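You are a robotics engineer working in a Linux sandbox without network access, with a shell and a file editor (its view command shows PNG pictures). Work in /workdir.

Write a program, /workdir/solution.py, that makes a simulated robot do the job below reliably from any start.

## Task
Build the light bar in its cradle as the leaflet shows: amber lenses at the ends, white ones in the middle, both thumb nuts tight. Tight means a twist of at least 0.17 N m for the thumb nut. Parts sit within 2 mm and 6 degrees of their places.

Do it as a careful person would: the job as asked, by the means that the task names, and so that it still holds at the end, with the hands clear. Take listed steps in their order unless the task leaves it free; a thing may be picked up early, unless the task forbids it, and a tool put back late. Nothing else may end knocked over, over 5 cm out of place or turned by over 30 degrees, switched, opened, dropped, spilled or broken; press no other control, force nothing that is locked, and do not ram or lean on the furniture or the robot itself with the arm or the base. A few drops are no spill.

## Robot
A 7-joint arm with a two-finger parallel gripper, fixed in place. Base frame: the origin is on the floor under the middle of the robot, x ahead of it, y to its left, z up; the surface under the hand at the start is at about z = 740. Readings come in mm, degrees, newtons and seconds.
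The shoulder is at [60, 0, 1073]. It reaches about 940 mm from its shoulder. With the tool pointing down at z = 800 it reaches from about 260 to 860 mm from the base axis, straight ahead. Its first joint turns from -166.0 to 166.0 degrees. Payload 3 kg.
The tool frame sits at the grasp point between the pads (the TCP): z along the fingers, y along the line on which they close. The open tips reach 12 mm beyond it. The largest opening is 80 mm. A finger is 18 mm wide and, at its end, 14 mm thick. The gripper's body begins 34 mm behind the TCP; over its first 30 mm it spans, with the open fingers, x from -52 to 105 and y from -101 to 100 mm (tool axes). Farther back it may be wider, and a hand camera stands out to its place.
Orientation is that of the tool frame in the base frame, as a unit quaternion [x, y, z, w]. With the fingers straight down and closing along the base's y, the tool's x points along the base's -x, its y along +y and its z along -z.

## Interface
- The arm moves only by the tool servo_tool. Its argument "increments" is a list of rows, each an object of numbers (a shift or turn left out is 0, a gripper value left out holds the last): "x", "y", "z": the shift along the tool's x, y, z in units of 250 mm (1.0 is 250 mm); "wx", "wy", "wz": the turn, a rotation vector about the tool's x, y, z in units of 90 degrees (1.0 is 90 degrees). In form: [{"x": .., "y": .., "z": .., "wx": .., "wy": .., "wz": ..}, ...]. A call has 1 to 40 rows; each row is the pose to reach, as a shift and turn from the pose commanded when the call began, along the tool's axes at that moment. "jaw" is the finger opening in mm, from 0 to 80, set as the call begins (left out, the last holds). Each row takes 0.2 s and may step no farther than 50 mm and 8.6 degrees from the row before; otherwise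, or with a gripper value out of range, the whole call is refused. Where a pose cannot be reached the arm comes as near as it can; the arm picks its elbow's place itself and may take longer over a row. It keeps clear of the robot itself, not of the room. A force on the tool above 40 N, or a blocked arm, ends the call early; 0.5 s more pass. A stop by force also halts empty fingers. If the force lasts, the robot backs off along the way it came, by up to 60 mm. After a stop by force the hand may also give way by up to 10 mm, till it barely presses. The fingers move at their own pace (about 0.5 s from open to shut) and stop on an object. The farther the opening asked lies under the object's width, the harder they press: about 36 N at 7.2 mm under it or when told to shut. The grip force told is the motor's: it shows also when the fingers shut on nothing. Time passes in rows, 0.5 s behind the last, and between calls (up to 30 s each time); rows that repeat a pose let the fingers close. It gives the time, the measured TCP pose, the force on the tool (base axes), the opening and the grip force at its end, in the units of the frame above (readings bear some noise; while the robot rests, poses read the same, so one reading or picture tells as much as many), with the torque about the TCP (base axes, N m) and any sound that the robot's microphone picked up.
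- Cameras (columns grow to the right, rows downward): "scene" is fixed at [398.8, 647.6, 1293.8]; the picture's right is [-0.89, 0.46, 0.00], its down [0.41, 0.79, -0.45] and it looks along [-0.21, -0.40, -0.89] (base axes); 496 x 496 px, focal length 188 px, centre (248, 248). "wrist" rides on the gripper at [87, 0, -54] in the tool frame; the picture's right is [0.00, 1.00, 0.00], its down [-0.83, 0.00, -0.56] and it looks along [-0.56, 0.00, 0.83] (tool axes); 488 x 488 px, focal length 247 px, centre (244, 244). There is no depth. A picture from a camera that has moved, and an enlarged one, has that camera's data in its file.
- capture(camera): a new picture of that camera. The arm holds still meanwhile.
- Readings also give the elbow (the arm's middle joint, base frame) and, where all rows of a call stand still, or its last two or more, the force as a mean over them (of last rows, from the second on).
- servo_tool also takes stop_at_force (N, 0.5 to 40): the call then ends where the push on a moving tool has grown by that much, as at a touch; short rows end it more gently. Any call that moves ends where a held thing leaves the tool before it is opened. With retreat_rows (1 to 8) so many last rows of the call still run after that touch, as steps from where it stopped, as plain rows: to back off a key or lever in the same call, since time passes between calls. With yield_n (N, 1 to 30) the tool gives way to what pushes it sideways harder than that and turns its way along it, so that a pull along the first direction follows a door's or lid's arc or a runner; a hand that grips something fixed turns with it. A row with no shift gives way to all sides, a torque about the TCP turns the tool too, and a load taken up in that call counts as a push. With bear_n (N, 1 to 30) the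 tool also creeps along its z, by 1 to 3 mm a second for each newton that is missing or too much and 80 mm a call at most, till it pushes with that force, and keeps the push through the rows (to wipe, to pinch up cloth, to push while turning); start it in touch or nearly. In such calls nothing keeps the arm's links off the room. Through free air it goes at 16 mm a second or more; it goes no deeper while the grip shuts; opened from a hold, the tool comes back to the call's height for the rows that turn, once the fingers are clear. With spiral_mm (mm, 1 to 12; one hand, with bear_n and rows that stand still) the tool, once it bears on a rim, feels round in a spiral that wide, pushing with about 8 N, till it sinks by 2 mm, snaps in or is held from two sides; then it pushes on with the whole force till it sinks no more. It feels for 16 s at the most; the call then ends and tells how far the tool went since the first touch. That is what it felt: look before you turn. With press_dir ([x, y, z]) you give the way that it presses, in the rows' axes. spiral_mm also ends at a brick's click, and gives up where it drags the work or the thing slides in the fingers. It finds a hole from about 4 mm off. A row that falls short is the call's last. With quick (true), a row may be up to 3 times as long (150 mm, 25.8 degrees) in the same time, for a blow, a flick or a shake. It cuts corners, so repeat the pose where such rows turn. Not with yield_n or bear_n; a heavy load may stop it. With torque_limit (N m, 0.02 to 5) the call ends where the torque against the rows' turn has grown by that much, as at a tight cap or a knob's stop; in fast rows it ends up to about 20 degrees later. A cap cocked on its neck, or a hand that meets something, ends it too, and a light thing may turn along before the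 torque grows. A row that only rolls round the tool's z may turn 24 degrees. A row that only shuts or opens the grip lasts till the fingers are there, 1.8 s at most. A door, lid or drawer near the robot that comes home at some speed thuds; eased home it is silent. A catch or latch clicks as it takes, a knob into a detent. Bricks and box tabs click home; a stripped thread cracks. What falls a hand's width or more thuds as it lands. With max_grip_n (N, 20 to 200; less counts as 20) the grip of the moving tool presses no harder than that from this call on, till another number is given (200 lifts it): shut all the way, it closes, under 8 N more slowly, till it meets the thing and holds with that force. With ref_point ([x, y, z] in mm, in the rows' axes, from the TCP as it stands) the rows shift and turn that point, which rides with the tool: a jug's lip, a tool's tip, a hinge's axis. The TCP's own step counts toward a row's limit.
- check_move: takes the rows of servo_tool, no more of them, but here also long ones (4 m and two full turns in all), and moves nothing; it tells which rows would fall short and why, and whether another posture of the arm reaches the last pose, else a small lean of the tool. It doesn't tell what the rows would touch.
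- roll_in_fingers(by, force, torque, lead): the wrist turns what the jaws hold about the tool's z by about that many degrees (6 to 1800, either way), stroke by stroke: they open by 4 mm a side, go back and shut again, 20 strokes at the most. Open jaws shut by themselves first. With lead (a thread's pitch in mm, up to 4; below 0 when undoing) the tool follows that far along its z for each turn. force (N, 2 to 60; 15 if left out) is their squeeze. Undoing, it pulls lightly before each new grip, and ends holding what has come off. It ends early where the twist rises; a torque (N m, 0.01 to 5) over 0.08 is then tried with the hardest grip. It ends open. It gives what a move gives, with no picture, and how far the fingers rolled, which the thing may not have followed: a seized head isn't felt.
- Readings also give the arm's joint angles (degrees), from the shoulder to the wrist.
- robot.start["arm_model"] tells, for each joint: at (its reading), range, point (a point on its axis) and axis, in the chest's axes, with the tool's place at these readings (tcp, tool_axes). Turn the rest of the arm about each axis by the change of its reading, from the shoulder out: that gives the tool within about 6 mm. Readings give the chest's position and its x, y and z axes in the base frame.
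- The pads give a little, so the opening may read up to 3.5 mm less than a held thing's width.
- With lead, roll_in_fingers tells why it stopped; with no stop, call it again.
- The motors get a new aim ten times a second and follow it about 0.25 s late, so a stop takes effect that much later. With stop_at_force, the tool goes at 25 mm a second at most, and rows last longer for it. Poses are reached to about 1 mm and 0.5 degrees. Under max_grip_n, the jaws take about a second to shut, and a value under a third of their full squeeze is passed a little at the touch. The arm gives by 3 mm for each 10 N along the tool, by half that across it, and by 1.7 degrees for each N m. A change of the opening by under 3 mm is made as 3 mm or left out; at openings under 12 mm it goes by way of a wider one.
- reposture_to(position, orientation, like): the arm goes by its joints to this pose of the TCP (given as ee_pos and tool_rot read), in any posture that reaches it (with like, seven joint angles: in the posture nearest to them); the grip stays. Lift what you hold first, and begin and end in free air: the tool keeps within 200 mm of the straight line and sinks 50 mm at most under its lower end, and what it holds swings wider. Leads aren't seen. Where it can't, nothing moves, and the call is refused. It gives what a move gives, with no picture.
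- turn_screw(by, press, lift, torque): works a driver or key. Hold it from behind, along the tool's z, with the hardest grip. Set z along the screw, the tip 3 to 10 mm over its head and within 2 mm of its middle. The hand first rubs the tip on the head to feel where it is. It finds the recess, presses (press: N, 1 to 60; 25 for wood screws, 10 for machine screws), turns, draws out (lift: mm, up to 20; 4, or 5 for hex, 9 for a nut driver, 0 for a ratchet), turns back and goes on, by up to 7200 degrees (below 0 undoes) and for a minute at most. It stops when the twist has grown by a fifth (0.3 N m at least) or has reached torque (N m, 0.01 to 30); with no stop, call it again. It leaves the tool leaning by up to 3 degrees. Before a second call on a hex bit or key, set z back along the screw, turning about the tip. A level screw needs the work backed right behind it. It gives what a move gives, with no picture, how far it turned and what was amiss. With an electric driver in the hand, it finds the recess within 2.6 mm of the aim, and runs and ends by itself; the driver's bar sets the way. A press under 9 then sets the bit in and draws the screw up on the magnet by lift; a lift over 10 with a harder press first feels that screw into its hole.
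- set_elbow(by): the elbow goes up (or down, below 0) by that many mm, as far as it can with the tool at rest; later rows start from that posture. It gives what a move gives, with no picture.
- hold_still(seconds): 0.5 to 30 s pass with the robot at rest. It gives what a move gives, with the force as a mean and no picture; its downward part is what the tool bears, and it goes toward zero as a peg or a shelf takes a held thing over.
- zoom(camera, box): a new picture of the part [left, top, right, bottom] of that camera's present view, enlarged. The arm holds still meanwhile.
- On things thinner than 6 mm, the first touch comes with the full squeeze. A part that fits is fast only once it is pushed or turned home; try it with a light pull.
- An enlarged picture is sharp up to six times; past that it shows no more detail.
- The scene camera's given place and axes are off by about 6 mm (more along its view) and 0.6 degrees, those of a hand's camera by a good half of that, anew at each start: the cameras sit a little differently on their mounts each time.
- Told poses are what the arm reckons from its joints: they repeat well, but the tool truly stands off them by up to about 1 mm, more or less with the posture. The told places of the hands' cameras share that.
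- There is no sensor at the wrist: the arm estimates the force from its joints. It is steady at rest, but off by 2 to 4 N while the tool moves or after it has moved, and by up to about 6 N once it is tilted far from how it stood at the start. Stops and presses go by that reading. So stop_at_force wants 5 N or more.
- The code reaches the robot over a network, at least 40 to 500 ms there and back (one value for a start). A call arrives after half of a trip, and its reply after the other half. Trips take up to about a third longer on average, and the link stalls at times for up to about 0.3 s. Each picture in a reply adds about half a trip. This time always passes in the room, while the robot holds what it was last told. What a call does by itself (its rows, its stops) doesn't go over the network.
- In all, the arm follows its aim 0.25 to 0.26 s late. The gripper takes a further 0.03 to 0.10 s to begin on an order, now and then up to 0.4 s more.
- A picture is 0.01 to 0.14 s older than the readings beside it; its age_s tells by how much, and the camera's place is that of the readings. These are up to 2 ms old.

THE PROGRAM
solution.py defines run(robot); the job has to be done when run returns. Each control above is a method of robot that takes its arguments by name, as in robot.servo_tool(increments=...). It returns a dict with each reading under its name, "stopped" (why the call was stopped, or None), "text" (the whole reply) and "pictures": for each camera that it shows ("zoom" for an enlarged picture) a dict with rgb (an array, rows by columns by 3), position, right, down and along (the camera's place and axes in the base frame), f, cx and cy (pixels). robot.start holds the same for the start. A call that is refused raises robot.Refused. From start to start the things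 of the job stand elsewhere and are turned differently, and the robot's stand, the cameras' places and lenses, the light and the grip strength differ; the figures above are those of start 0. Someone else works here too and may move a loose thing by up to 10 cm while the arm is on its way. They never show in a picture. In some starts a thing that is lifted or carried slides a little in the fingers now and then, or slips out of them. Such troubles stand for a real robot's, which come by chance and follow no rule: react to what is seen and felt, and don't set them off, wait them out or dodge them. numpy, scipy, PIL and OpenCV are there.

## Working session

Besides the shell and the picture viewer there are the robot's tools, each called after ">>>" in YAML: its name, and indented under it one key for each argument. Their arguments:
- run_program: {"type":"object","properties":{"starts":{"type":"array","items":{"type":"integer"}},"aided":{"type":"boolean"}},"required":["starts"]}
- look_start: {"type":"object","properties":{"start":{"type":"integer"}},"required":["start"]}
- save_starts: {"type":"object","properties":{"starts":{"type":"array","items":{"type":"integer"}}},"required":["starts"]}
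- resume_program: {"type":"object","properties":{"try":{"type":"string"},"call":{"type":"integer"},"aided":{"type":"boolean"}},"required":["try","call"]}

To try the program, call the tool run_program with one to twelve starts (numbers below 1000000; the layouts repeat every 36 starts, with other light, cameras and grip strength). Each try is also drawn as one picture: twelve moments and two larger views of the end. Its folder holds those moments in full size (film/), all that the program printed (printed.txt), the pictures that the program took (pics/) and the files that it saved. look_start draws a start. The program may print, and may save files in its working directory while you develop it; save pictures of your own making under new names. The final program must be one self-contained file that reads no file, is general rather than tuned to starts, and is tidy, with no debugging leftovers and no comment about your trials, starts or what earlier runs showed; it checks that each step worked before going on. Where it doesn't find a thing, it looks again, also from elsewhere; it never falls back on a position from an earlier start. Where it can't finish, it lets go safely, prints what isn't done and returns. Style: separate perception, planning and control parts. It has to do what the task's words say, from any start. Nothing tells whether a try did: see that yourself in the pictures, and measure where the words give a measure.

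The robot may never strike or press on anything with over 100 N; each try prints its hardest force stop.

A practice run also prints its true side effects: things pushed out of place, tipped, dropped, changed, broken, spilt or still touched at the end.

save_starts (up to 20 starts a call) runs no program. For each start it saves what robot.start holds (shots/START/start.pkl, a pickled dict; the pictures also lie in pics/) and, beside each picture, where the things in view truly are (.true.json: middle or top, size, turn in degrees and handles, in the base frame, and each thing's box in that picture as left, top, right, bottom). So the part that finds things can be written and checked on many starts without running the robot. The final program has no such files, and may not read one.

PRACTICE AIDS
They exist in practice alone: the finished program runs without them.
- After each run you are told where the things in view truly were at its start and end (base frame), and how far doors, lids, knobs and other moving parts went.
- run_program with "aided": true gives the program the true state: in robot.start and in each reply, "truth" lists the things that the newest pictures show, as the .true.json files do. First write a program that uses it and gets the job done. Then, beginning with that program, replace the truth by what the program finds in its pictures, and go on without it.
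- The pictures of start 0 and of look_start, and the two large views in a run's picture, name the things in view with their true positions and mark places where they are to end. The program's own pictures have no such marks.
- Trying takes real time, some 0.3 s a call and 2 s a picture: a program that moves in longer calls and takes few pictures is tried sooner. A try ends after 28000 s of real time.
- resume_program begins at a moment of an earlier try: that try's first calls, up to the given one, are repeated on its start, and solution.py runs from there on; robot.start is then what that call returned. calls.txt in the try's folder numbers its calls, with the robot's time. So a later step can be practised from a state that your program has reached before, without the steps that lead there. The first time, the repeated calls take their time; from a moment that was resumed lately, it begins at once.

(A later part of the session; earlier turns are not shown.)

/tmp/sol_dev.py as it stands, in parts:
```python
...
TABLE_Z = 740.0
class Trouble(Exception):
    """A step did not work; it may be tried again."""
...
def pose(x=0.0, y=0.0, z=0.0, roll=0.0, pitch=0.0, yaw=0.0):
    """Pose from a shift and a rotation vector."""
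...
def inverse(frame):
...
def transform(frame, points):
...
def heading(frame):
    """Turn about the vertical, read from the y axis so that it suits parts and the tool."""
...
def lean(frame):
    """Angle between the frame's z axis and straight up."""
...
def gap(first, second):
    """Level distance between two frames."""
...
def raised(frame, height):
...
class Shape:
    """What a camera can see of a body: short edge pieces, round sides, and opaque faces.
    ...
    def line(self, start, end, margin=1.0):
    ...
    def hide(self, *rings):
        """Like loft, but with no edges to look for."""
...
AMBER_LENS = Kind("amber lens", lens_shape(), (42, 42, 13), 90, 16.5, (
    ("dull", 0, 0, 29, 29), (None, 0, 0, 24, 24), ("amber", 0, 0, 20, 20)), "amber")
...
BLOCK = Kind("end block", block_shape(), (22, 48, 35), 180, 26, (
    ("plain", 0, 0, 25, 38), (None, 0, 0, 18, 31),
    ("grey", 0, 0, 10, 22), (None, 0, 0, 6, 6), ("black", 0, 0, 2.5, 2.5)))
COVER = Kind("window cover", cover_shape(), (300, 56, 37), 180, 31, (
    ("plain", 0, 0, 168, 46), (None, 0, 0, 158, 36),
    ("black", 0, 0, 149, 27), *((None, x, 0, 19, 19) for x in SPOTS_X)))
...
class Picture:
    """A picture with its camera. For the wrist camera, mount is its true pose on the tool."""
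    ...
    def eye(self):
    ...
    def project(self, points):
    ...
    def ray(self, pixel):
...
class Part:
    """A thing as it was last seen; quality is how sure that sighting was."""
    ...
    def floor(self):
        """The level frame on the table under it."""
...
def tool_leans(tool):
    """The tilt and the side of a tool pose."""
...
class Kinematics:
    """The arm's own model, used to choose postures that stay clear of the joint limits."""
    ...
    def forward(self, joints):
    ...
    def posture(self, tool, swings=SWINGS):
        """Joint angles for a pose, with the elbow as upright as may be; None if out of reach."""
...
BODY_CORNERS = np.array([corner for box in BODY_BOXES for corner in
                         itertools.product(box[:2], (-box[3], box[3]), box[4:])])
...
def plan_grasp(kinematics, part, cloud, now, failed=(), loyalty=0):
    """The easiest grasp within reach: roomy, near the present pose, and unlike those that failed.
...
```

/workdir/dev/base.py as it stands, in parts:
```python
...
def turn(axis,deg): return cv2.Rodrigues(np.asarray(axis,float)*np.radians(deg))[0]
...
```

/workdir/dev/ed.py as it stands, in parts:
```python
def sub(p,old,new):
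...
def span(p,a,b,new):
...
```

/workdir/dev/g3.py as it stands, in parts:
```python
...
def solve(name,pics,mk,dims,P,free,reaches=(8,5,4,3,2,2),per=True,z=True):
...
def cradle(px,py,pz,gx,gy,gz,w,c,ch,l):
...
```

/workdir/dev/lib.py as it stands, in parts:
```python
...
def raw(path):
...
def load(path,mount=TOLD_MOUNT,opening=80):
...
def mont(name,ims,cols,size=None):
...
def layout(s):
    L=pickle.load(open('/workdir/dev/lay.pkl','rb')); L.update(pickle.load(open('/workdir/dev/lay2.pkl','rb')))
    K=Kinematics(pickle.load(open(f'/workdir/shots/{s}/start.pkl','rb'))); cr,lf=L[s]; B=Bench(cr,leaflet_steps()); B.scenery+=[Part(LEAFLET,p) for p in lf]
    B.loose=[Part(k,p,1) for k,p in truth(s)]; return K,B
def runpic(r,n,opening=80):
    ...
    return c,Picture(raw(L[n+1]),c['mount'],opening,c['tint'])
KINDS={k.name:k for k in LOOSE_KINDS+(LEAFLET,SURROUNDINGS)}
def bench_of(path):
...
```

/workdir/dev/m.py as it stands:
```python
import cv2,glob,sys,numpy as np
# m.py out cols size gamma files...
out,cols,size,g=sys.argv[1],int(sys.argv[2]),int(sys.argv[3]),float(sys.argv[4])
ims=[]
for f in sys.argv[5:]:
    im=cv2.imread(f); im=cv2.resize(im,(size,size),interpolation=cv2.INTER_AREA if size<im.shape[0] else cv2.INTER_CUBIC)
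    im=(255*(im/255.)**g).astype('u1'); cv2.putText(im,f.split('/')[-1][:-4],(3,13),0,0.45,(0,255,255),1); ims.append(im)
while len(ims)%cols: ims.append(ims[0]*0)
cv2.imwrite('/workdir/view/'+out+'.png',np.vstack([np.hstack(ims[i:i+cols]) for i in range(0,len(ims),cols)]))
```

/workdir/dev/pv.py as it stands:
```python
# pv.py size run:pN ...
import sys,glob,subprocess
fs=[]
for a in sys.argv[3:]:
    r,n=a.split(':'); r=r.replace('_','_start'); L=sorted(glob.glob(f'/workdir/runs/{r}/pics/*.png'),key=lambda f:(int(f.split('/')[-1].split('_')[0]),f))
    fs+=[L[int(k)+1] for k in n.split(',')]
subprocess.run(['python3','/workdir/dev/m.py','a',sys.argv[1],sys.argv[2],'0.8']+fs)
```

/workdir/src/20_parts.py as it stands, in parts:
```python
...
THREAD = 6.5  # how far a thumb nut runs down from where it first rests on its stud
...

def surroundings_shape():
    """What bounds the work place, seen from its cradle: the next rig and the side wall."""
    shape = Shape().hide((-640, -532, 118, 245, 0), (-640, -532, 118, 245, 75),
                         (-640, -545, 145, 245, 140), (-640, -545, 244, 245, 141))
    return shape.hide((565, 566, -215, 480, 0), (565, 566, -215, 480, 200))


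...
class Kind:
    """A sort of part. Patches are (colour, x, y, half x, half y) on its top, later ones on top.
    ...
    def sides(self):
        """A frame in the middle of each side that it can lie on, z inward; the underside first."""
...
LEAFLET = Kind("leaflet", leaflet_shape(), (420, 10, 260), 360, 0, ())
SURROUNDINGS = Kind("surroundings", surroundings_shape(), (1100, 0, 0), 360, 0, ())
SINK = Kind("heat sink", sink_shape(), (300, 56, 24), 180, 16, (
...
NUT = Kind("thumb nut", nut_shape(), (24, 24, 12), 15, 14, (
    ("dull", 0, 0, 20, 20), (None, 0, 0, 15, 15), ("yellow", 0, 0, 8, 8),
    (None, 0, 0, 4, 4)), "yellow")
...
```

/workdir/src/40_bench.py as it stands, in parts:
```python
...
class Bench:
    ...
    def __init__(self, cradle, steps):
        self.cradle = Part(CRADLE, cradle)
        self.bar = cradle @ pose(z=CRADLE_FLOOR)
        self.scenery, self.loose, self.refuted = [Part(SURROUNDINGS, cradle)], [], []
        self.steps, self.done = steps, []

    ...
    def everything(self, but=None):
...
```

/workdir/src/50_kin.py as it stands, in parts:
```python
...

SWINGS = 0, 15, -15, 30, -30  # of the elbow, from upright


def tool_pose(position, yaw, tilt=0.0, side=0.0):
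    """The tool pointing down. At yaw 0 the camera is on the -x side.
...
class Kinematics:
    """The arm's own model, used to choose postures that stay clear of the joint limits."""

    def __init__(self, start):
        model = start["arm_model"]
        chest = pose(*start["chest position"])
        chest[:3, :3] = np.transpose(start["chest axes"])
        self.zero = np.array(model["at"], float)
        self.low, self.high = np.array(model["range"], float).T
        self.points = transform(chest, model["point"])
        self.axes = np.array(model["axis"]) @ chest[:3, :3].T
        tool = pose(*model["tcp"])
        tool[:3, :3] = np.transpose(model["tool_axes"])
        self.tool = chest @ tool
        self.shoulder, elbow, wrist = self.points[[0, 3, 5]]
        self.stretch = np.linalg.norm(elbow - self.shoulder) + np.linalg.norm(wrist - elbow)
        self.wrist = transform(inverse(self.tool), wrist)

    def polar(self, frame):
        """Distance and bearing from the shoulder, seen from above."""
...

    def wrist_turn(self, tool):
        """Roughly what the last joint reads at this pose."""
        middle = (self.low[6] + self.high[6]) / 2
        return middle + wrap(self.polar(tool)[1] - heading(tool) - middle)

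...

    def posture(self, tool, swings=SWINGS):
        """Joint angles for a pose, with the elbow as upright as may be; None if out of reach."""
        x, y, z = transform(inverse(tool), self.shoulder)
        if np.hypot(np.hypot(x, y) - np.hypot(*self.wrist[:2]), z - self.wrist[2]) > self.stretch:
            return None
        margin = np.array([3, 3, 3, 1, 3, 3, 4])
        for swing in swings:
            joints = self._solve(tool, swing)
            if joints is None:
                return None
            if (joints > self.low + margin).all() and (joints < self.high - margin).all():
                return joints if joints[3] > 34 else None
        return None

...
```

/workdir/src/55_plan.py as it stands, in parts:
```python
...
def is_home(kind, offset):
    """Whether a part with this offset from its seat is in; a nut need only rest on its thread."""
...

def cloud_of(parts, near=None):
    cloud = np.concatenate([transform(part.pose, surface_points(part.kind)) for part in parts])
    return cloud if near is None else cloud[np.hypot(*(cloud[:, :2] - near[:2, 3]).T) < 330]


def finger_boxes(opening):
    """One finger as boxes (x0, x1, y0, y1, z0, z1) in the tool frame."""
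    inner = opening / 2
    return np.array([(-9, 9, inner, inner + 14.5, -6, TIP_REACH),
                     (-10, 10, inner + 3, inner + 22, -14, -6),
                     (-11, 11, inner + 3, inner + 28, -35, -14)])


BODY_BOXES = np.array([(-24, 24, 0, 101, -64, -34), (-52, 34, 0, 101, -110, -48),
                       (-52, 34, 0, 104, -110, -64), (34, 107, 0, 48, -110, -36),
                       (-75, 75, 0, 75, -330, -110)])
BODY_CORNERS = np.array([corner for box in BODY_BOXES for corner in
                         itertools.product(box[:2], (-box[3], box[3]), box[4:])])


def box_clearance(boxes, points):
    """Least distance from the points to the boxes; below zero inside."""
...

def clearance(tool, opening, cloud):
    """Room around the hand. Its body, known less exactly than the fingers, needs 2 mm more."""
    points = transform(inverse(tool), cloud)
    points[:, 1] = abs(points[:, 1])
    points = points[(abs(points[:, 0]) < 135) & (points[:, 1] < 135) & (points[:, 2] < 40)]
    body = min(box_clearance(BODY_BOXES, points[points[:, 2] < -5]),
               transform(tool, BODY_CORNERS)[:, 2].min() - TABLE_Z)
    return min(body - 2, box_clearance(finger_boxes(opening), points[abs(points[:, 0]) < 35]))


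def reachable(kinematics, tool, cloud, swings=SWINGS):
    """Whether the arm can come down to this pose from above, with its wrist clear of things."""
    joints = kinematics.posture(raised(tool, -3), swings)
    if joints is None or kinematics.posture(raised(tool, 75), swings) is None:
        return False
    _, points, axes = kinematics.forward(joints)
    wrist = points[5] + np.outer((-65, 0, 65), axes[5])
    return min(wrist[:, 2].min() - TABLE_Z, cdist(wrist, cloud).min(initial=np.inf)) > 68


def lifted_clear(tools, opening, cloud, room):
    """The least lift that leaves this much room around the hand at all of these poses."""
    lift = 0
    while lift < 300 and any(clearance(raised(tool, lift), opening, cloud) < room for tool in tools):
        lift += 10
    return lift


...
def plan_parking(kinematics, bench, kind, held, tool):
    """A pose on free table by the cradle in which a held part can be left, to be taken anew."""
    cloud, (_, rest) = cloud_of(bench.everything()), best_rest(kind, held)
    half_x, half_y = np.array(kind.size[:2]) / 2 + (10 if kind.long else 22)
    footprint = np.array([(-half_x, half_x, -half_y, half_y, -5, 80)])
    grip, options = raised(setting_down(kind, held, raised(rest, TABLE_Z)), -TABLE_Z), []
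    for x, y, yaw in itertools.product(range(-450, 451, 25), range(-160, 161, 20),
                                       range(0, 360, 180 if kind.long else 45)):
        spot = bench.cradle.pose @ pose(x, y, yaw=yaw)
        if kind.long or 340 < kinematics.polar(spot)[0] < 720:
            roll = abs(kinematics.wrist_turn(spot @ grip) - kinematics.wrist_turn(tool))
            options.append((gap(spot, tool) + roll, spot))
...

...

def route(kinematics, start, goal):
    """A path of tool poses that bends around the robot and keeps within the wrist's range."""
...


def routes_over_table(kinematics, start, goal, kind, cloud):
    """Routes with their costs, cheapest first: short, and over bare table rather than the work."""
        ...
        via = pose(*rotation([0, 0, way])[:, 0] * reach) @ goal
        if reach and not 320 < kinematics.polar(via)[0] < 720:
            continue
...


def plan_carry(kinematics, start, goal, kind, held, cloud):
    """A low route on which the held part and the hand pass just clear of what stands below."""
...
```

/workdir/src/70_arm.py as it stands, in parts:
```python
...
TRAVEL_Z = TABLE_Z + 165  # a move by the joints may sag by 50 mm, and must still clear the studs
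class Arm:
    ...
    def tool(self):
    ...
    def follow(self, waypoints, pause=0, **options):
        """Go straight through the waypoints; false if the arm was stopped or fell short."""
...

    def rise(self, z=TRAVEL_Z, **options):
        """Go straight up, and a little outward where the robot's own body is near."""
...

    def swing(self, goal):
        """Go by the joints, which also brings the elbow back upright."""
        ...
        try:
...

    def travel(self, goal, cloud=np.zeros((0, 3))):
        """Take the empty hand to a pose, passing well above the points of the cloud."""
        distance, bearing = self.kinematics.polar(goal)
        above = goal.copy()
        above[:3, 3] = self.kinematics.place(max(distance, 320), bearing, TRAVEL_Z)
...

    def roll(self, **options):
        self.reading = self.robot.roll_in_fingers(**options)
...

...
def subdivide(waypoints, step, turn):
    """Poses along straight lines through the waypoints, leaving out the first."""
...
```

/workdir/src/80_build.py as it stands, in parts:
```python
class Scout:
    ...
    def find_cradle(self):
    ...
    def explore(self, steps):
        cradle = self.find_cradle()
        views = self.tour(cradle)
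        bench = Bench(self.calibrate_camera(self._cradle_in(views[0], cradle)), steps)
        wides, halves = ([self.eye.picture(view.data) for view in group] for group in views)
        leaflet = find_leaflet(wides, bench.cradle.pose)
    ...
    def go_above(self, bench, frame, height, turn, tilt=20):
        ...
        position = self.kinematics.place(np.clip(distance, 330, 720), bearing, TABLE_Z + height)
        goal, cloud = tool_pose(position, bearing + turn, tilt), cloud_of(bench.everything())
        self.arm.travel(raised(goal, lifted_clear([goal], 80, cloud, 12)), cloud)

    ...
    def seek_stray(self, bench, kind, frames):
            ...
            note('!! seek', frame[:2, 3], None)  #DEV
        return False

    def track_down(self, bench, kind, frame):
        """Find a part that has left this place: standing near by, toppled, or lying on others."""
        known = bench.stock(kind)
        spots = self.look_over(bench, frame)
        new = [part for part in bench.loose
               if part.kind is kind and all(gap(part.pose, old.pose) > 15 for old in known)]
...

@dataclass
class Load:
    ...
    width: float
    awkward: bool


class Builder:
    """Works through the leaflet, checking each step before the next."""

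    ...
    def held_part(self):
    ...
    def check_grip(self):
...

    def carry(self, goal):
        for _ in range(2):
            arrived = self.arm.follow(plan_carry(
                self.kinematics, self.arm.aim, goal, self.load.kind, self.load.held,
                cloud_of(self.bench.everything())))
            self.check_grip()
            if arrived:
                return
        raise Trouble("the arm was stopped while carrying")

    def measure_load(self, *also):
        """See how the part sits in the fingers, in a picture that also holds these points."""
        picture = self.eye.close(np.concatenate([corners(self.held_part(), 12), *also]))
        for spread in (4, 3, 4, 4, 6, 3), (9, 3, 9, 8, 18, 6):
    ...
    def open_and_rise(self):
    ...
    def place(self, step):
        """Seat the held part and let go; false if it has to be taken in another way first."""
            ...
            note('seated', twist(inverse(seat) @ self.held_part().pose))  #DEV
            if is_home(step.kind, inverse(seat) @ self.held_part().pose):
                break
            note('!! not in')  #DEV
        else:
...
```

View /workdir/view/a.png

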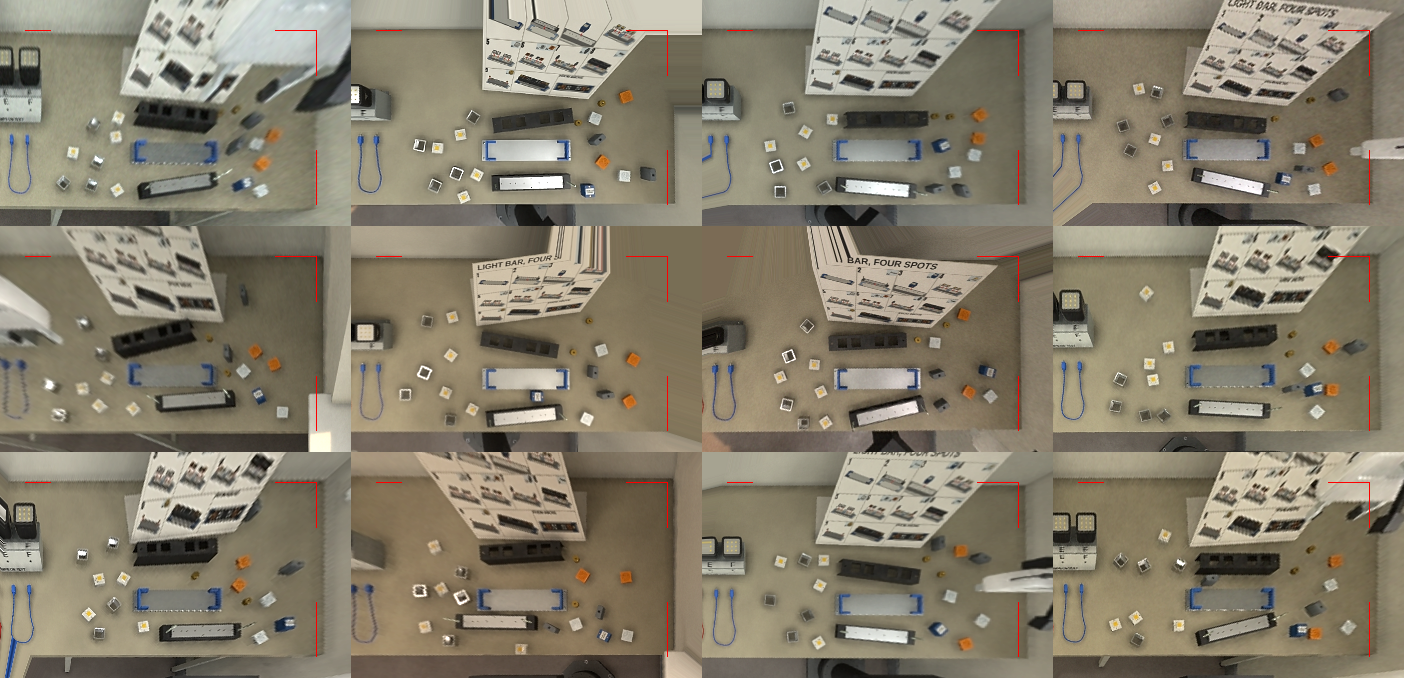

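```bash
cd /workdir/dev && cat > /tmp/a.py <<'E'
from lib import *
for r,n in ('027_20',27),('027_20',32),('027_12',313),('027_12',314),('027_15',187),('027_16',185),('027_16',186):
    c,P=runpic(r,n); K=Kinematics(pickle.load(open(f'/workdir/shots/{int(r[4:])}/start.pkl','rb'))); C=inverse(c['cradle']); T=P.tool
    j=K.posture(T); _,pts,ax=K.forward(j); bc=transform(C@T,BODY_CORNERS); i=bc[:,0].argmax()
    print(r,n,(C@T)[:3,3].round(),round(heading(C@T)),tool_leans(T).round(),'corner',BODY_CORNERS[i],bc[i].round(),'j6',transform(C,pts[5]).round(),'ax',(C[:3,:3]@ax[5]),'j7',transform(C,pts[6]).round())
E
PYTHONPATH=.:$PYTHONPATH python3 /tmp/a.py; cd ..; ls runs/027_start20/film; python3 dev/m.py a 3 496 0.8 runs/027_start20/film/1[01]* runs/027_start{20,12,15,16}/pics/000_scene.png
```

```text
027_20 27 [ 489. -145.  147.] 28 [-19.  -1.] corner [ -52 -101  -48] [ 565. -217.  211.] j6 [ 419. -259.  328.] ax [-0.95  0.15 -0.27] j7 [ 460. -158.  242.]
027_20 32 [ 489. -145.  128.] 28 [-20.  -9.] corner [ -52 -101  -48] [ 560. -209.  206.] j6 [ 438. -235.  328.] ax [-0.88 -0.3  -0.36] j7 [ 452. -148.  221.]
027_12 313 [ 481. -221.  190.] -64 [-0.  0.] corner [-52 104 -64] [ 597. -222.  254.] j6 [ 409. -274.  397.] ax [-0.59  0.8  -0.  ] j7 [ 480. -221.  290.]
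027_12 314 [ 481. -221.  205.] 45 [-0. -1.] corner [ -52 -104  -64] [ 590. -258.  271.] j6 [ 408. -273.  412.] ax [-0.6   0.8  -0.01] j7 [ 480. -221.  305.]
027_15 187 [ 455. -206.  193.] 51 [-1. -1.] corner [ -52 -104  -64] [ 567. -231.  259.] j6 [ 382. -261.  398.] ax [-0.63  0.78 -0.01] j7 [ 453. -206.  293.]
027_16 185 [ 492. -220.  205.] -67 [-0. -0.] corner [ -52  104 -110] [ 608. -228.  315.] j6 [ 418. -267.  412.] ax [-0.54  0.84 -0.  ] j7 [ 492. -220.  305.]
027_16 186 [ 489. -221.  226.] 51 [-1. -2.] corner [ -52 -104  -64] [ 600. -247.  295.] j6 [ 408. -270.  430.] ax [-0.57  0.82 -0.03] j7 [ 485. -220.  326.]
00_0s.png
01_12s.png
02_24s.png
03_35s.png
04_63s.png
05_78s.png
06_99s.png
07_112s.png
08_130s.png
09_148s.png
10_168s.png
11_186s.png
```

View /workdir/view/a.png

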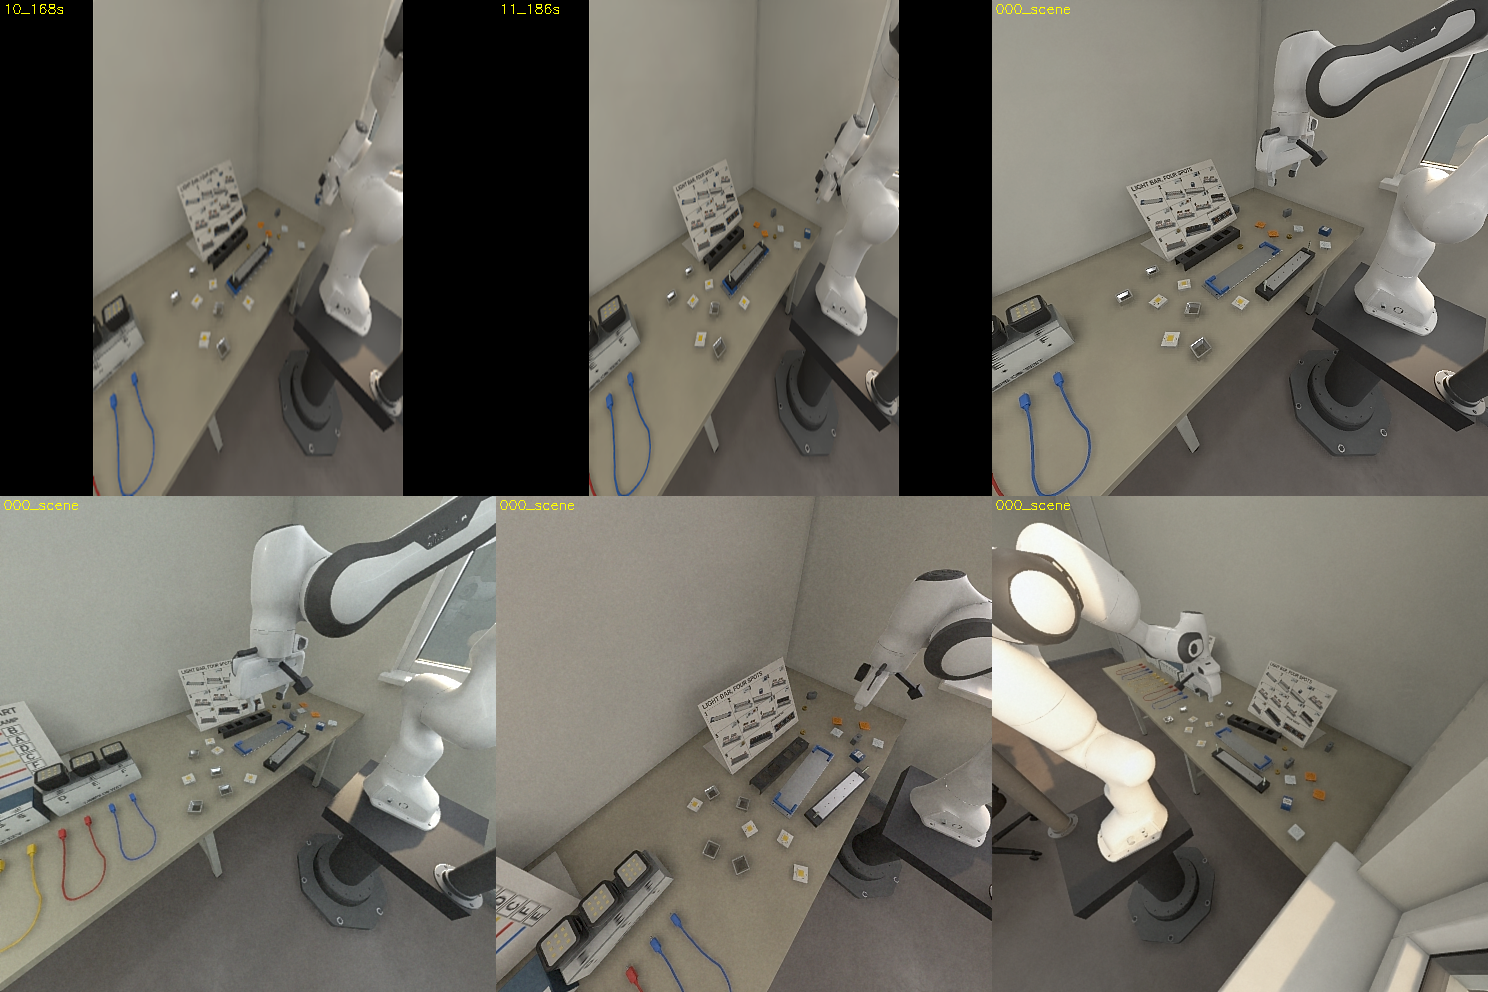

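```bash
cd /workdir/dev && cat > /tmp/a.py <<'E'
from lib import *
A=np.zeros((3,3)); b=np.zeros(3); V=[]
for s,px in (20,(388,180)),(12,(376,177)),(16,(343,347)):
    d=f'../runs/027_start{s}'; c=pickle.load(open(sorted(glob.glob(d+'/ck*'))[0],'rb')); P=Picture(raw(d+'/pics/000_scene.png')); C=inverse(c['cradle'])
    e=transform(C,P.eye); r=C[:3,:3]@P.ray(np.array(px,float)); M=np.eye(3)-np.outer(r,r); A+=M; b+=M@e; V.append((M,e,P,c['cradle'],px))
x=np.linalg.solve(A,b); print(x,[np.linalg.norm(v[0]@(x-v[1])) for v in V]); ims=[]
for M,e,P,cr,px in V:
    im=cv2.resize(P.rgb,None,fx=3,fy=3,interpolation=cv2.INTER_CUBIC).clip(0,255).astype(np.uint8)
    for dv in (0,-150,0),(0,0,-25),(60,0,0):
        a,b=((P.project(transform(cr,[x,x+dv]))+.5)*3).astype(int).tolist(); cv2.line(im,a,b,(255,0,0),1)
    ims.append(im[px[1]*3-200:px[1]*3+200,px[0]*3-200:px[0]*3+200,::-1])
mont('a',ims,3)
for s in range(36):
    K,B=layout(s); C=inverse(B.cradle.pose); p=max(B.loose,key=lambda p:(C@p.pose)[0,3]); print((C@p.pose)[:2,3].round().astype(int),end=' ')
print(); print(sorted({tuple(transform(inverse(layout(s)[1].cradle.pose),layout(s)[0].shoulder)[:2].round(-1).astype(int).tolist()) for s in range(36)}))
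E
PYTHONPATH=.:$PYTHONPATH python3 /tmp/a.py
```

```text
[ 540.75 -211.74  232.6 ] [np.float64(9.762121495467861), np.float64(5.909281843795453), np.float64(5.345596227294013)]
[ 432 -145] [412 -83] [443 165] [443   8] [330 -10] [411  53] [429 101] [450  49] [ 399 -141] [426 176] [410 -70] [436  83] [408  95] [468 -91] [404 136] [442 209] [ 434 -147] [427  78] [456 -71] [388 106] [431  98] [ 424 -147] [401 -51] [ 462 -119] [ 444 -145] [420 118] [470  14] [444  46] [ 408 -124] [403 -14] [411 121] [ 459 -118] [434 -49] [ 404 -156] [441 -64] [457  50] 
[(-10, -520), (-10, -510), (0, -420), (10, -410), (30, -470), (40, -470), (40, -400), (50, -520), (50, -500), (50, -410), (50, -390), (60, -420), (90, -520), (90, -470), (90, -460), (100, -470), (100, -460), (100, -410), (100, -400), (120, -480), (120, -420), (140, -520), (140, -510), (140, -470), (150, -400), (150, -390), (160, -410), (190, -470), (190, -410), (200, -520), (200, -470), (210, -410)]
```

View /workdir/view/a.png

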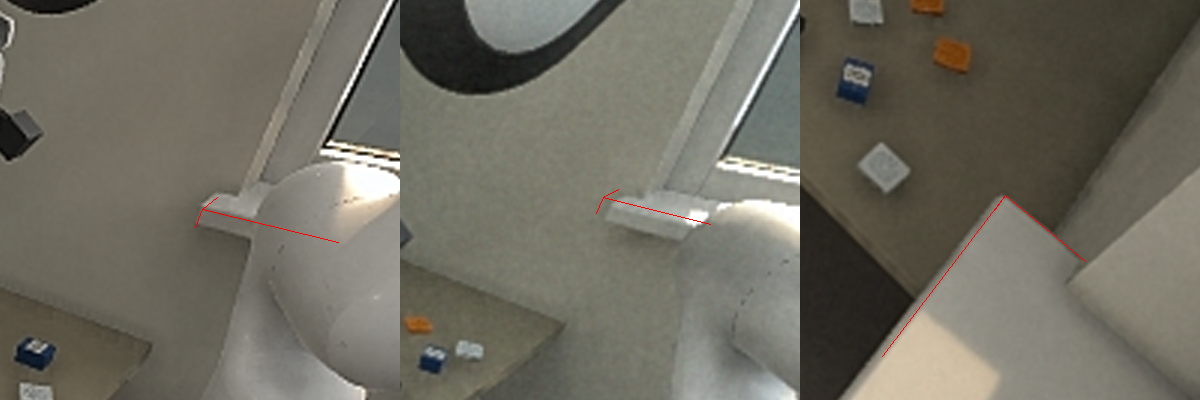

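```bash
cd /workdir/dev && cat > /tmp/e.py <<'E'
from ed import *
span('20_parts.py','def surroundings_shape','@dataclass','''def rig_shape():
    """The test rig that stands on the bench next to the work place, seen from the cradle."""
    return Shape().hide((-640, -532, 118, 245, 0), (-640, -532, 118, 245, 75),
                        (-640, -545, 145, 245, 140), (-640, -545, 244, 245, 141))


''')
sub('20_parts.py','SURROUNDINGS = Kind("surroundings", surroundings_shape(), (1100, 0, 0), 360, 0, ())','RIG = Kind("test rig", rig_shape(), (1280, 0, 0), 360, 0, ())')
sub('40_bench.py','Part(SURROUNDINGS, cradle)','Part(RIG, cradle)')
s=open('../src/55_plan.py').read(); i=s.index('BODY_BOXES = '); j=s.index('def clearance('); body=s[i:j]
span('55_plan.py','BODY_BOXES = ','def clearance(','')
body=body.replace('''BODY_CORNERS = np.array([corner for box in BODY_BOXES for corner in
                         itertools.product(box[:2], (-box[3], box[3]), box[4:])])
''','''BODY_POINTS = np.array([point for box in BODY_BOXES for point in itertools.product(
    np.linspace(*box[:2], 4), np.linspace(-box[3], box[3], 7), box[4:])])
# The bench stands in a corner. Seen from its cradle: side wall, back wall and window sill.
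WALL_BOXES = np.array([(585, 2000, -2000, 2000, -2000, 2000), (-2000, 2000, 465, 2000, -2000, 2000),
                       (528, 2000, -2000, -192, -2000, 2000)])
FREE_X, FREE_Y = 350, -100  # the hand can turn freely up to this x, and from this y on
''').replace('BODY_BOXES = ','# Boxes are (x0, x1, y0, y1, z0, z1). Those of the hand are one half of it, in the tool frame.\nBODY_BOXES = ')
sub('50_kin.py','''from upright


''','''from upright
'''+body)
s=open('../src/55_plan.py').read(); open('../src/55_plan.py','w').write(s.replace('BODY_CORNERS','BODY_POINTS'))
sub('55_plan.py','''    """One finger as boxes (x0, x1, y0, y1, z0, z1) in the tool frame."""
''','')
sub('50_kin.py','''that stay clear of the joint limits."""''','''that stay clear of joint limits and walls."""''')
sub('50_kin.py','''        self.wrist = transform(inverse(self.tool), wrist)
''','''        self.wrist = transform(inverse(self.tool), wrist)
        self.room = pose(1500, 1500)  # the cradle's frame, once it is found
''')
sub('50_kin.py','''    def wrist_turn(''','''    def overhead(self, tool, z):
        """A pose taken to this height, and a little outward where the robot's own body is near."""
        distance, bearing = self.polar(tool)
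        return pose(*self.place(max(distance, 320), bearing, z) - tool[:3, 3]) @ tool

    def off_wall(self, tool):
        """A pose taken as far from the side wall as the hand needs to turn."""
        x, y, _ = transform(inverse(self.room), tool[:3, 3])
        shift = self.room[:3, :2] @ (FREE_X - x, max(FREE_Y - y, 0))
        return pose(*shift) @ tool if x > FREE_X + 1 else tool

    def wrist_turn(''')
sub('50_kin.py','''    def posture(''','''    def wrist_points(self, joints):
        _, points, axes = self.forward(joints)
        return points[5] + np.outer((-65, 0, 65), axes[5])

    def wall_room(self, points):
        return box_clearance(WALL_BOXES, transform(inverse(self.room), points))

    def posture(''')
sub('50_kin.py','''        margin = np.array([3''','''        if self.wall_room(transform(tool, BODY_POINTS)) < 0:
            return None
        margin = np.array([3''')
sub('50_kin.py','''                return joints if joints[3] > 34 else None''','''                clear = self.wall_room(self.wrist_points(joints)) > WRIST_RADIUS
                return joints if clear and joints[3] > 34 else None''')
sub('50_kin.py','# The bench stands in','WRIST_RADIUS = 68\n# The bench stands in')
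span('55_plan.py','    _, points, axes = kinematics.forward','def lifted_clear','''    wrist = kinematics.wrist_points(joints)
    return min(wrist[:, 2].min() - TABLE_Z, cdist(wrist, cloud).min(initial=np.inf)) > WRIST_RADIUS


''')
sub('55_plan.py','range(-450, 451, 25)','range(-450, FREE_X + 1, 25)')
span('55_plan.py','def route(','def routes_over_table','''def bend(kinematics, start, goal):
    """A path of tool poses that bends around the robot and keeps within the wrist's range."""
    first, last = (np.array([*kinematics.polar(tool), tool[2, 3], kinematics.wrist_turn(tool),
                             *tool_leans(tool)]) for tool in (start, goal))
    _, sweep, _, roll, *leans = last - first
    count = int(max(gap(start, goal) / 30, np.linalg.norm([sweep - roll, *leans]) / 7.4)) + 2
    return [tool_pose(kinematics.place(distance, bearing, z), bearing - wrist, tilt, side)
            for distance, bearing, z, wrist, tilt, side in np.linspace(first, last, count)]


def route(kinematics, start, goal):
    """A path of tool poses on which the hand does its turning away from the wall."""
    stops, path = [start, kinematics.off_wall(start), kinematics.off_wall(goal), goal], [start]
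    for here, there in zip(stops, stops[1:]):
        path += [] if here is there else bend(kinematics, here, there)[1:]
    return path


''')
sub('55_plan.py','''        if reach and not 320 < kinematics.polar(via)[0] < 720:''','''        if reach and not (320 < kinematics.polar(via)[0] < 720 and kinematics.off_wall(via) is via):''')
span('70_arm.py','    def rise(','    def swing(','''    def rise(self, z, **options):
        lift = z - self.aim[2, 3]
        if lift > 1:
            self.follow([raised(self.aim, min(lift, 75)), self.kinematics.overhead(self.aim, z)],
                        **options)

''')
span('70_arm.py','''        distance, bearing = self.kinematics.polar(goal)
        above''','    def roll(','''        kinematics = self.kinematics
        path = route(kinematics, *(kinematics.overhead(tool, TRAVEL_Z) for tool in (self.aim, goal)))
        height = TRAVEL_Z + lifted_clear(path, 80, cloud, 22)
        self.rise(height)
        above = kinematics.overhead(goal, max(height, goal[2, 3]))
        start, end = kinematics.off_wall(self.aim), kinematics.off_wall(above)
        if start is not self.aim:
            self.follow([start])
        if not (self.swing(end) or self.follow(route(kinematics, self.aim, end), stop_at_force=10)):
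            return False
        if np.allclose(end, goal) and self.opening > 75:
            return True
        return self.follow([goal] if end is above else [above, goal], jaw=80.0)

''')
sub('80_build.py','''        cradle = self.find_cradle()
        views''','''        self.kinematics.room = cradle = self.find_cradle()
        views''')
sub('80_build.py','''        wides, halves = ([self''','''        self.kinematics.room = bench.cradle.pose
        wides, halves = ([self''')
span('80_build.py','''        goal, cloud = tool_pose(position, bearing + turn''','''        self.arm.travel(raised(goal, lifted_clear([goal], 80, cloud, 12''','''        wanted, cloud = tool_pose(position, bearing + turn, tilt), cloud_of(bench.everything())
        for goal in wanted, *subdivide([wanted, self.kinematics.off_wall(wanted)], 15, 8):
            if self.kinematics.posture(goal) is not None:
                break
''')
sub('80_build.py','''    awkward: bool


class Builder''','''    awkward: bool
    blocked: bool = False


class Builder''')
span('80_build.py','''    def carry(self''','''    def measure_load''','''    def carry(self, goal):
        """Take the held part to a pose of the tool; once stopped, the arm feels its way."""
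        for _ in range(2):
            path = plan_carry(self.kinematics, self.arm.aim, goal, self.load.kind, self.load.held,
                              cloud_of(self.bench.everything()))
            arrived = self.arm.follow(path, **{"stop_at_force": 10} if self.load.blocked else {})
            self.check_grip()
            if arrived:
                return
            self.load.blocked = True
        raise Trouble("the arm was stopped while carrying")

''')
sub('80_build.py','''            if is_home(step.kind, inverse(seat) @ self.held_part().pose):
                break
''','''            offset = inverse(seat) @ self.held_part().pose
            if is_home(step.kind, offset):
                break
''')
sub('80_build.py','''        else:
            return False
        self.open_and_rise()
''','''        else:
            return False
        if slid_past_thread(step.kind, offset):
            self.load.held = self.load.held @ NUT.sides[-1]
            raise Trouble("the thread does not take, so the nut has to be turned over")
        self.open_and_rise()
''')
sub('55_plan.py','''def cloud_of(''','''def slid_past_thread(kind, offset):
    """Whether this is a nut that went down its stud unturned, as it does the wrong way up."""
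    return kind is NUT and offset[2, 3] < THREAD / 2


def cloud_of(''')
E
PYTHONPATH=. python3 /tmp/e.py && sed -i 's/(LEAFLET,SURROUNDINGS)}/(LEAFLET,RIG)}|{"surroundings":RIG}/' tail.py lib.py && sed -i 's/B.loose=\[Part(k,p,1) for k,p in truth(s)\]; return K,B/B.loose=[Part(k,p,1) for k,p in truth(s)]; K.room=cr; return K,B/; s/^    return Kinematics(pickle.load(open(.\/workdir\/shots\/0\/start.pkl.,.rb.))),B,c/    K=Kinematics(pickle.load(open("\/workdir\/shots\/0\/start.pkl","rb"))); K.room=c["cradle"]; return K,B,c/' lib.py && ./mk.sh && cat t10.py; cd ../runs; for s in 18 22; do grep "no approach False" 027_start$s/log.txt | sed -n '1p;$p' | cut -c1-150; done; grep -E "!!" 027_start17/log.txt | awk '/DROP window/{p=1} p' | grep -v "look again" | cut -c1-130 | head -24
```

```text
from lib import *
t=time.time(); print([len(grasp_options(k)) for k in LOOSE_KINDS],[grasp_options(k)[0].width for k in LOOSE_KINDS],time.time()-t)
for s in map(int,sys.argv[1:]) if sys.argv[1:] else range(36):
    K,B=layout(s); line=f'{s}'; t=time.time(); now=tool_pose(transform(B.cradle.pose,(0,0,140)),heading(B.cradle.pose))
    for step in leaflet_steps():
        c=[p for p in B.loose if p.kind is step.kind]
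        if c:
            gs=[(plan_grasp(K,p,cloud_of(B.everything(p),p.pose),now,[]),p) for p in c]; g,p=min(gs,key=lambda x:x[0].cost if x[0] else 1e9); B.loose.remove(p)
            if g is None: line+=f' | NOGRASP {step} r{K.polar(p.pose)[0]:.0f}'
            else:
                cloud=cloud_of(B.everything()); held=inverse(g.tool)@p.pose; h=plan_placing(K,step,B.seated(step).pose,held,g.width,cloud) if not g.awkward else None
                if g.cost>32 or h is None or abs(tool_leans(g.tool)[1])>1 or p.kind.long and g.cost>20: line+=f' | {step.kind.name[:8]} r{K.polar(p.pose)[0]:.0f} {tool_leans(g.tool).round().astype(int)} y{wrap(heading(g.tool)-heading(p.pose),180):.0f} z{g.tool[2,3]-740:.0f} room{clearance(g.tool,g.opening,cloud):.1f} c{g.cost:.0f}'
                if h is None:
                    spot=plan_parking(K,B,p.kind,held,g.tool); line+=' NOPARK' if spot is None else f' park{plan_grasp(K,Part(p.kind,spot),cloud,now,[]).cost:.0f}'
                    if spot is None: continue
                    h=held; goal=raised(setting_down(p.kind,h,spot),30)
                else: goal=raised(B.seated(step).pose,max(step.entry+28,52))@inverse(h)
                path=plan_carry(K,g.tool,goal,p.kind,h,cloud); now=goal
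                bad=sum(K.posture(x) is None for x in path)
                if bad or max(x[2,3] for x in path)>900: line+=f' | PATH {step} bad{bad} z{max(x[2,3] for x in path):.0f}'
        B.done.append(step)
    print(line,f'{time.time()-t:.0f}s',flush=True)
[556 p197] !! no approach False [ 420.66  470.51  758.4    89.35   20.45 -129.75]
[1150 p494] !! no approach False [ 421.6   470.44  758.88   89.77   21.12 -129.53]
[370 p129] !! no approach False [523.47 225.6  751.58 -37.07  84.84  37.65]
[964 p426] !! no approach False [523.43 224.91 751.73 -41.57  88.41  32.54]
[278 p100] !! DROP window cover 20 {'([-53.0, 110.0, 16.0], 155.0, 178)'}
[278 p100] !! trouble the part slipped out of the fingers
[299 p110] !! seek [532.06 429.65] None
[305 p113] !! seek [478.06 481.65] None
[311 p116] !! seek [490.88 467.66] None
[317 p119] !! seek [442.7 376.4] None
[332 p123] !! no approach True [539.11 446.31 737.78   0.6    0.76 155.12]
[378 p149] !! no approach True [429.97 496.72 743.34   1.36   0.2  155.16]
[390 p156] !! seek [403.24 482.52] None
[396 p159] !! seek [417.24 524.52] None
[402 p162] !! seek [429.97 496.72] None
[417 p166] !! no approach True [550.13 441.53 737.69  -0.14   0.08 155.14]
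[429 p173] !! seek [544.84 463.59] None
[435 p176] !! seek [528.84 419.59] None
[441 p179] !! seek [550.13 441.53] None
[441 p179] !! trouble no window cover can be got at
[487 p205] !! no approach True [521.21 454.7  737.79   0.49   0.39 155.08]
[496 p210] !! no approach True [252.34 270.34 739.81  -0.1    0.08 135.34]
[508 p217] !! seek [255.65 217.96] None
[514 p220] !! seek [293.65 179.96] None
[520 p223] !! seek [476.3  481.86] None
[526 p226] !! seek [252.34 270.34] None
[541 p230] !! no approach True [428.25 498.39 740.05  -0.27   0.42 154.85]
[553 p237] !! seek [416.12 521.82] None
```

```bash
cd /workdir/dev && (python3 t10.py $(seq 0 17) > /tmp/o1.txt 2>&1 &  python3 t10.py $(seq 18 35) > /tmp/o2.txt 2>&1; wait); cat /tmp/o1.txt /tmp/o2.txt | grep -o -E "^[0-9]+|NOGRASP[^|]*|NOPARK|PATH[^|]*|park[0-9]*|Error.*" | tr '\n' ' '; echo; cat > /tmp/a.py <<'E'
from lib import *
for r,k,tw in ('18',AMBER_LENS,[ 420.66,470.51,758.4,89.35,20.45,-129.75]),('22',BLOCK,[523.47,225.6,751.58,-37.07,84.84,37.65]):
    K,B,c=bench_of(sorted(glob.glob(f'../runs/027_start{r}/ck*'))[-1]); p=Part(k,pose(*tw),1); B.loose=[q for q in B.loose if gap(q.pose,p.pose)>25]
    print(r,transform(inverse(B.bar),p.floor[:3,3]),heading(inverse(B.bar)@p.floor),lean(p.pose),p.stance)
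    for rem in None,COVER:
        g=plan_grasp(K,p,cloud_of([q for q in B.everything() if q.kind is not rem],p.pose),c['aim']); print(rem and rem.name,g and (g.cost,tool_leans(g.tool)))
E
PYTHONPATH=.:$PYTHONPATH python3 /tmp/a.py; cd ..; python3 dev/pv.py 3 400 027_18:197 027_22:129 027_12:$(grep "seek" runs/027_start12/log.txt | awk '/end/{p=1} {print}' | tail -2 | head -1 | sed 's/.* p\([0-9]*\)\].*/\1/'); grep -E "!! (DROP|seek)" runs/027_start12/log.txt | awk '/DROP end/{p=1} p' | cut -c1-140 | head -30
```

```text
Still running in the background as job /tmp/bash_jobs.1000/2d80d48844da (pid 25087).
```

View /workdir/view/a.png

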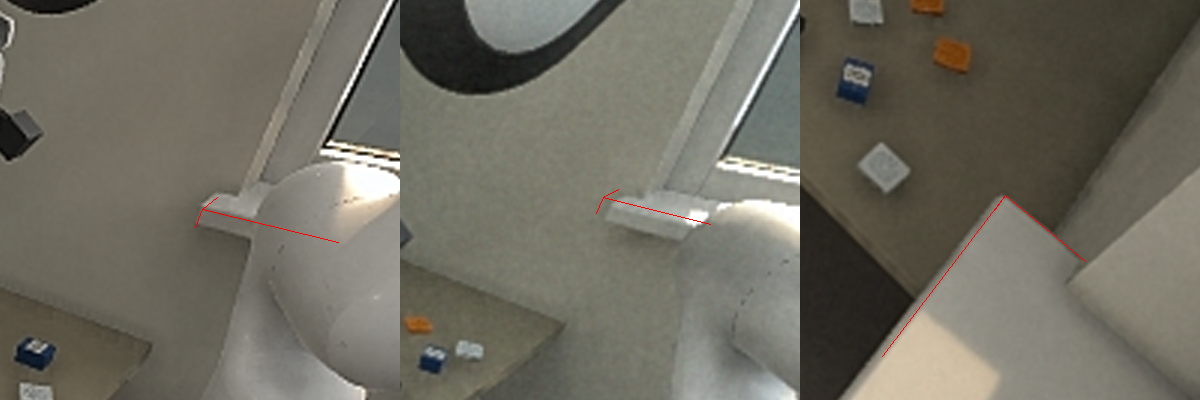

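```bash
cat /tmp/o1.txt /tmp/o2.txt | awk '{print $1, $NF}' | tr '\n' ';'; top -bn1 | head -12 | tail -6
```

```text
[1152, 4.17387056350708;0 88s;1 115s;2 110s;3 99s;4 118s;[1152, 4.14137864112854;18 88s;19 118s;20 101s;21 142s;22 107s;  PID USER      PR  NI    VIRT    RES    SHR S  %CPU  %MEM     TIME+ COMMAND
25090 agent     20   0  509692 112108  52376 R  99.3   2.7   9:43.54 python3.13
25093 agent     20   0  509108 111564  52444 R  99.3   2.7   9:41.05 python3.13
    1 root      10 -10   66388  14292   9916 S   0.0   0.4   2:31.89 process_a+
    2 root      20   0       0      0      0 S   0.0   0.0   0:00.01 kthreadd
    3 root      20   0       0      0      0 S   0.0   0.0   0:00.00 pool_work+
```

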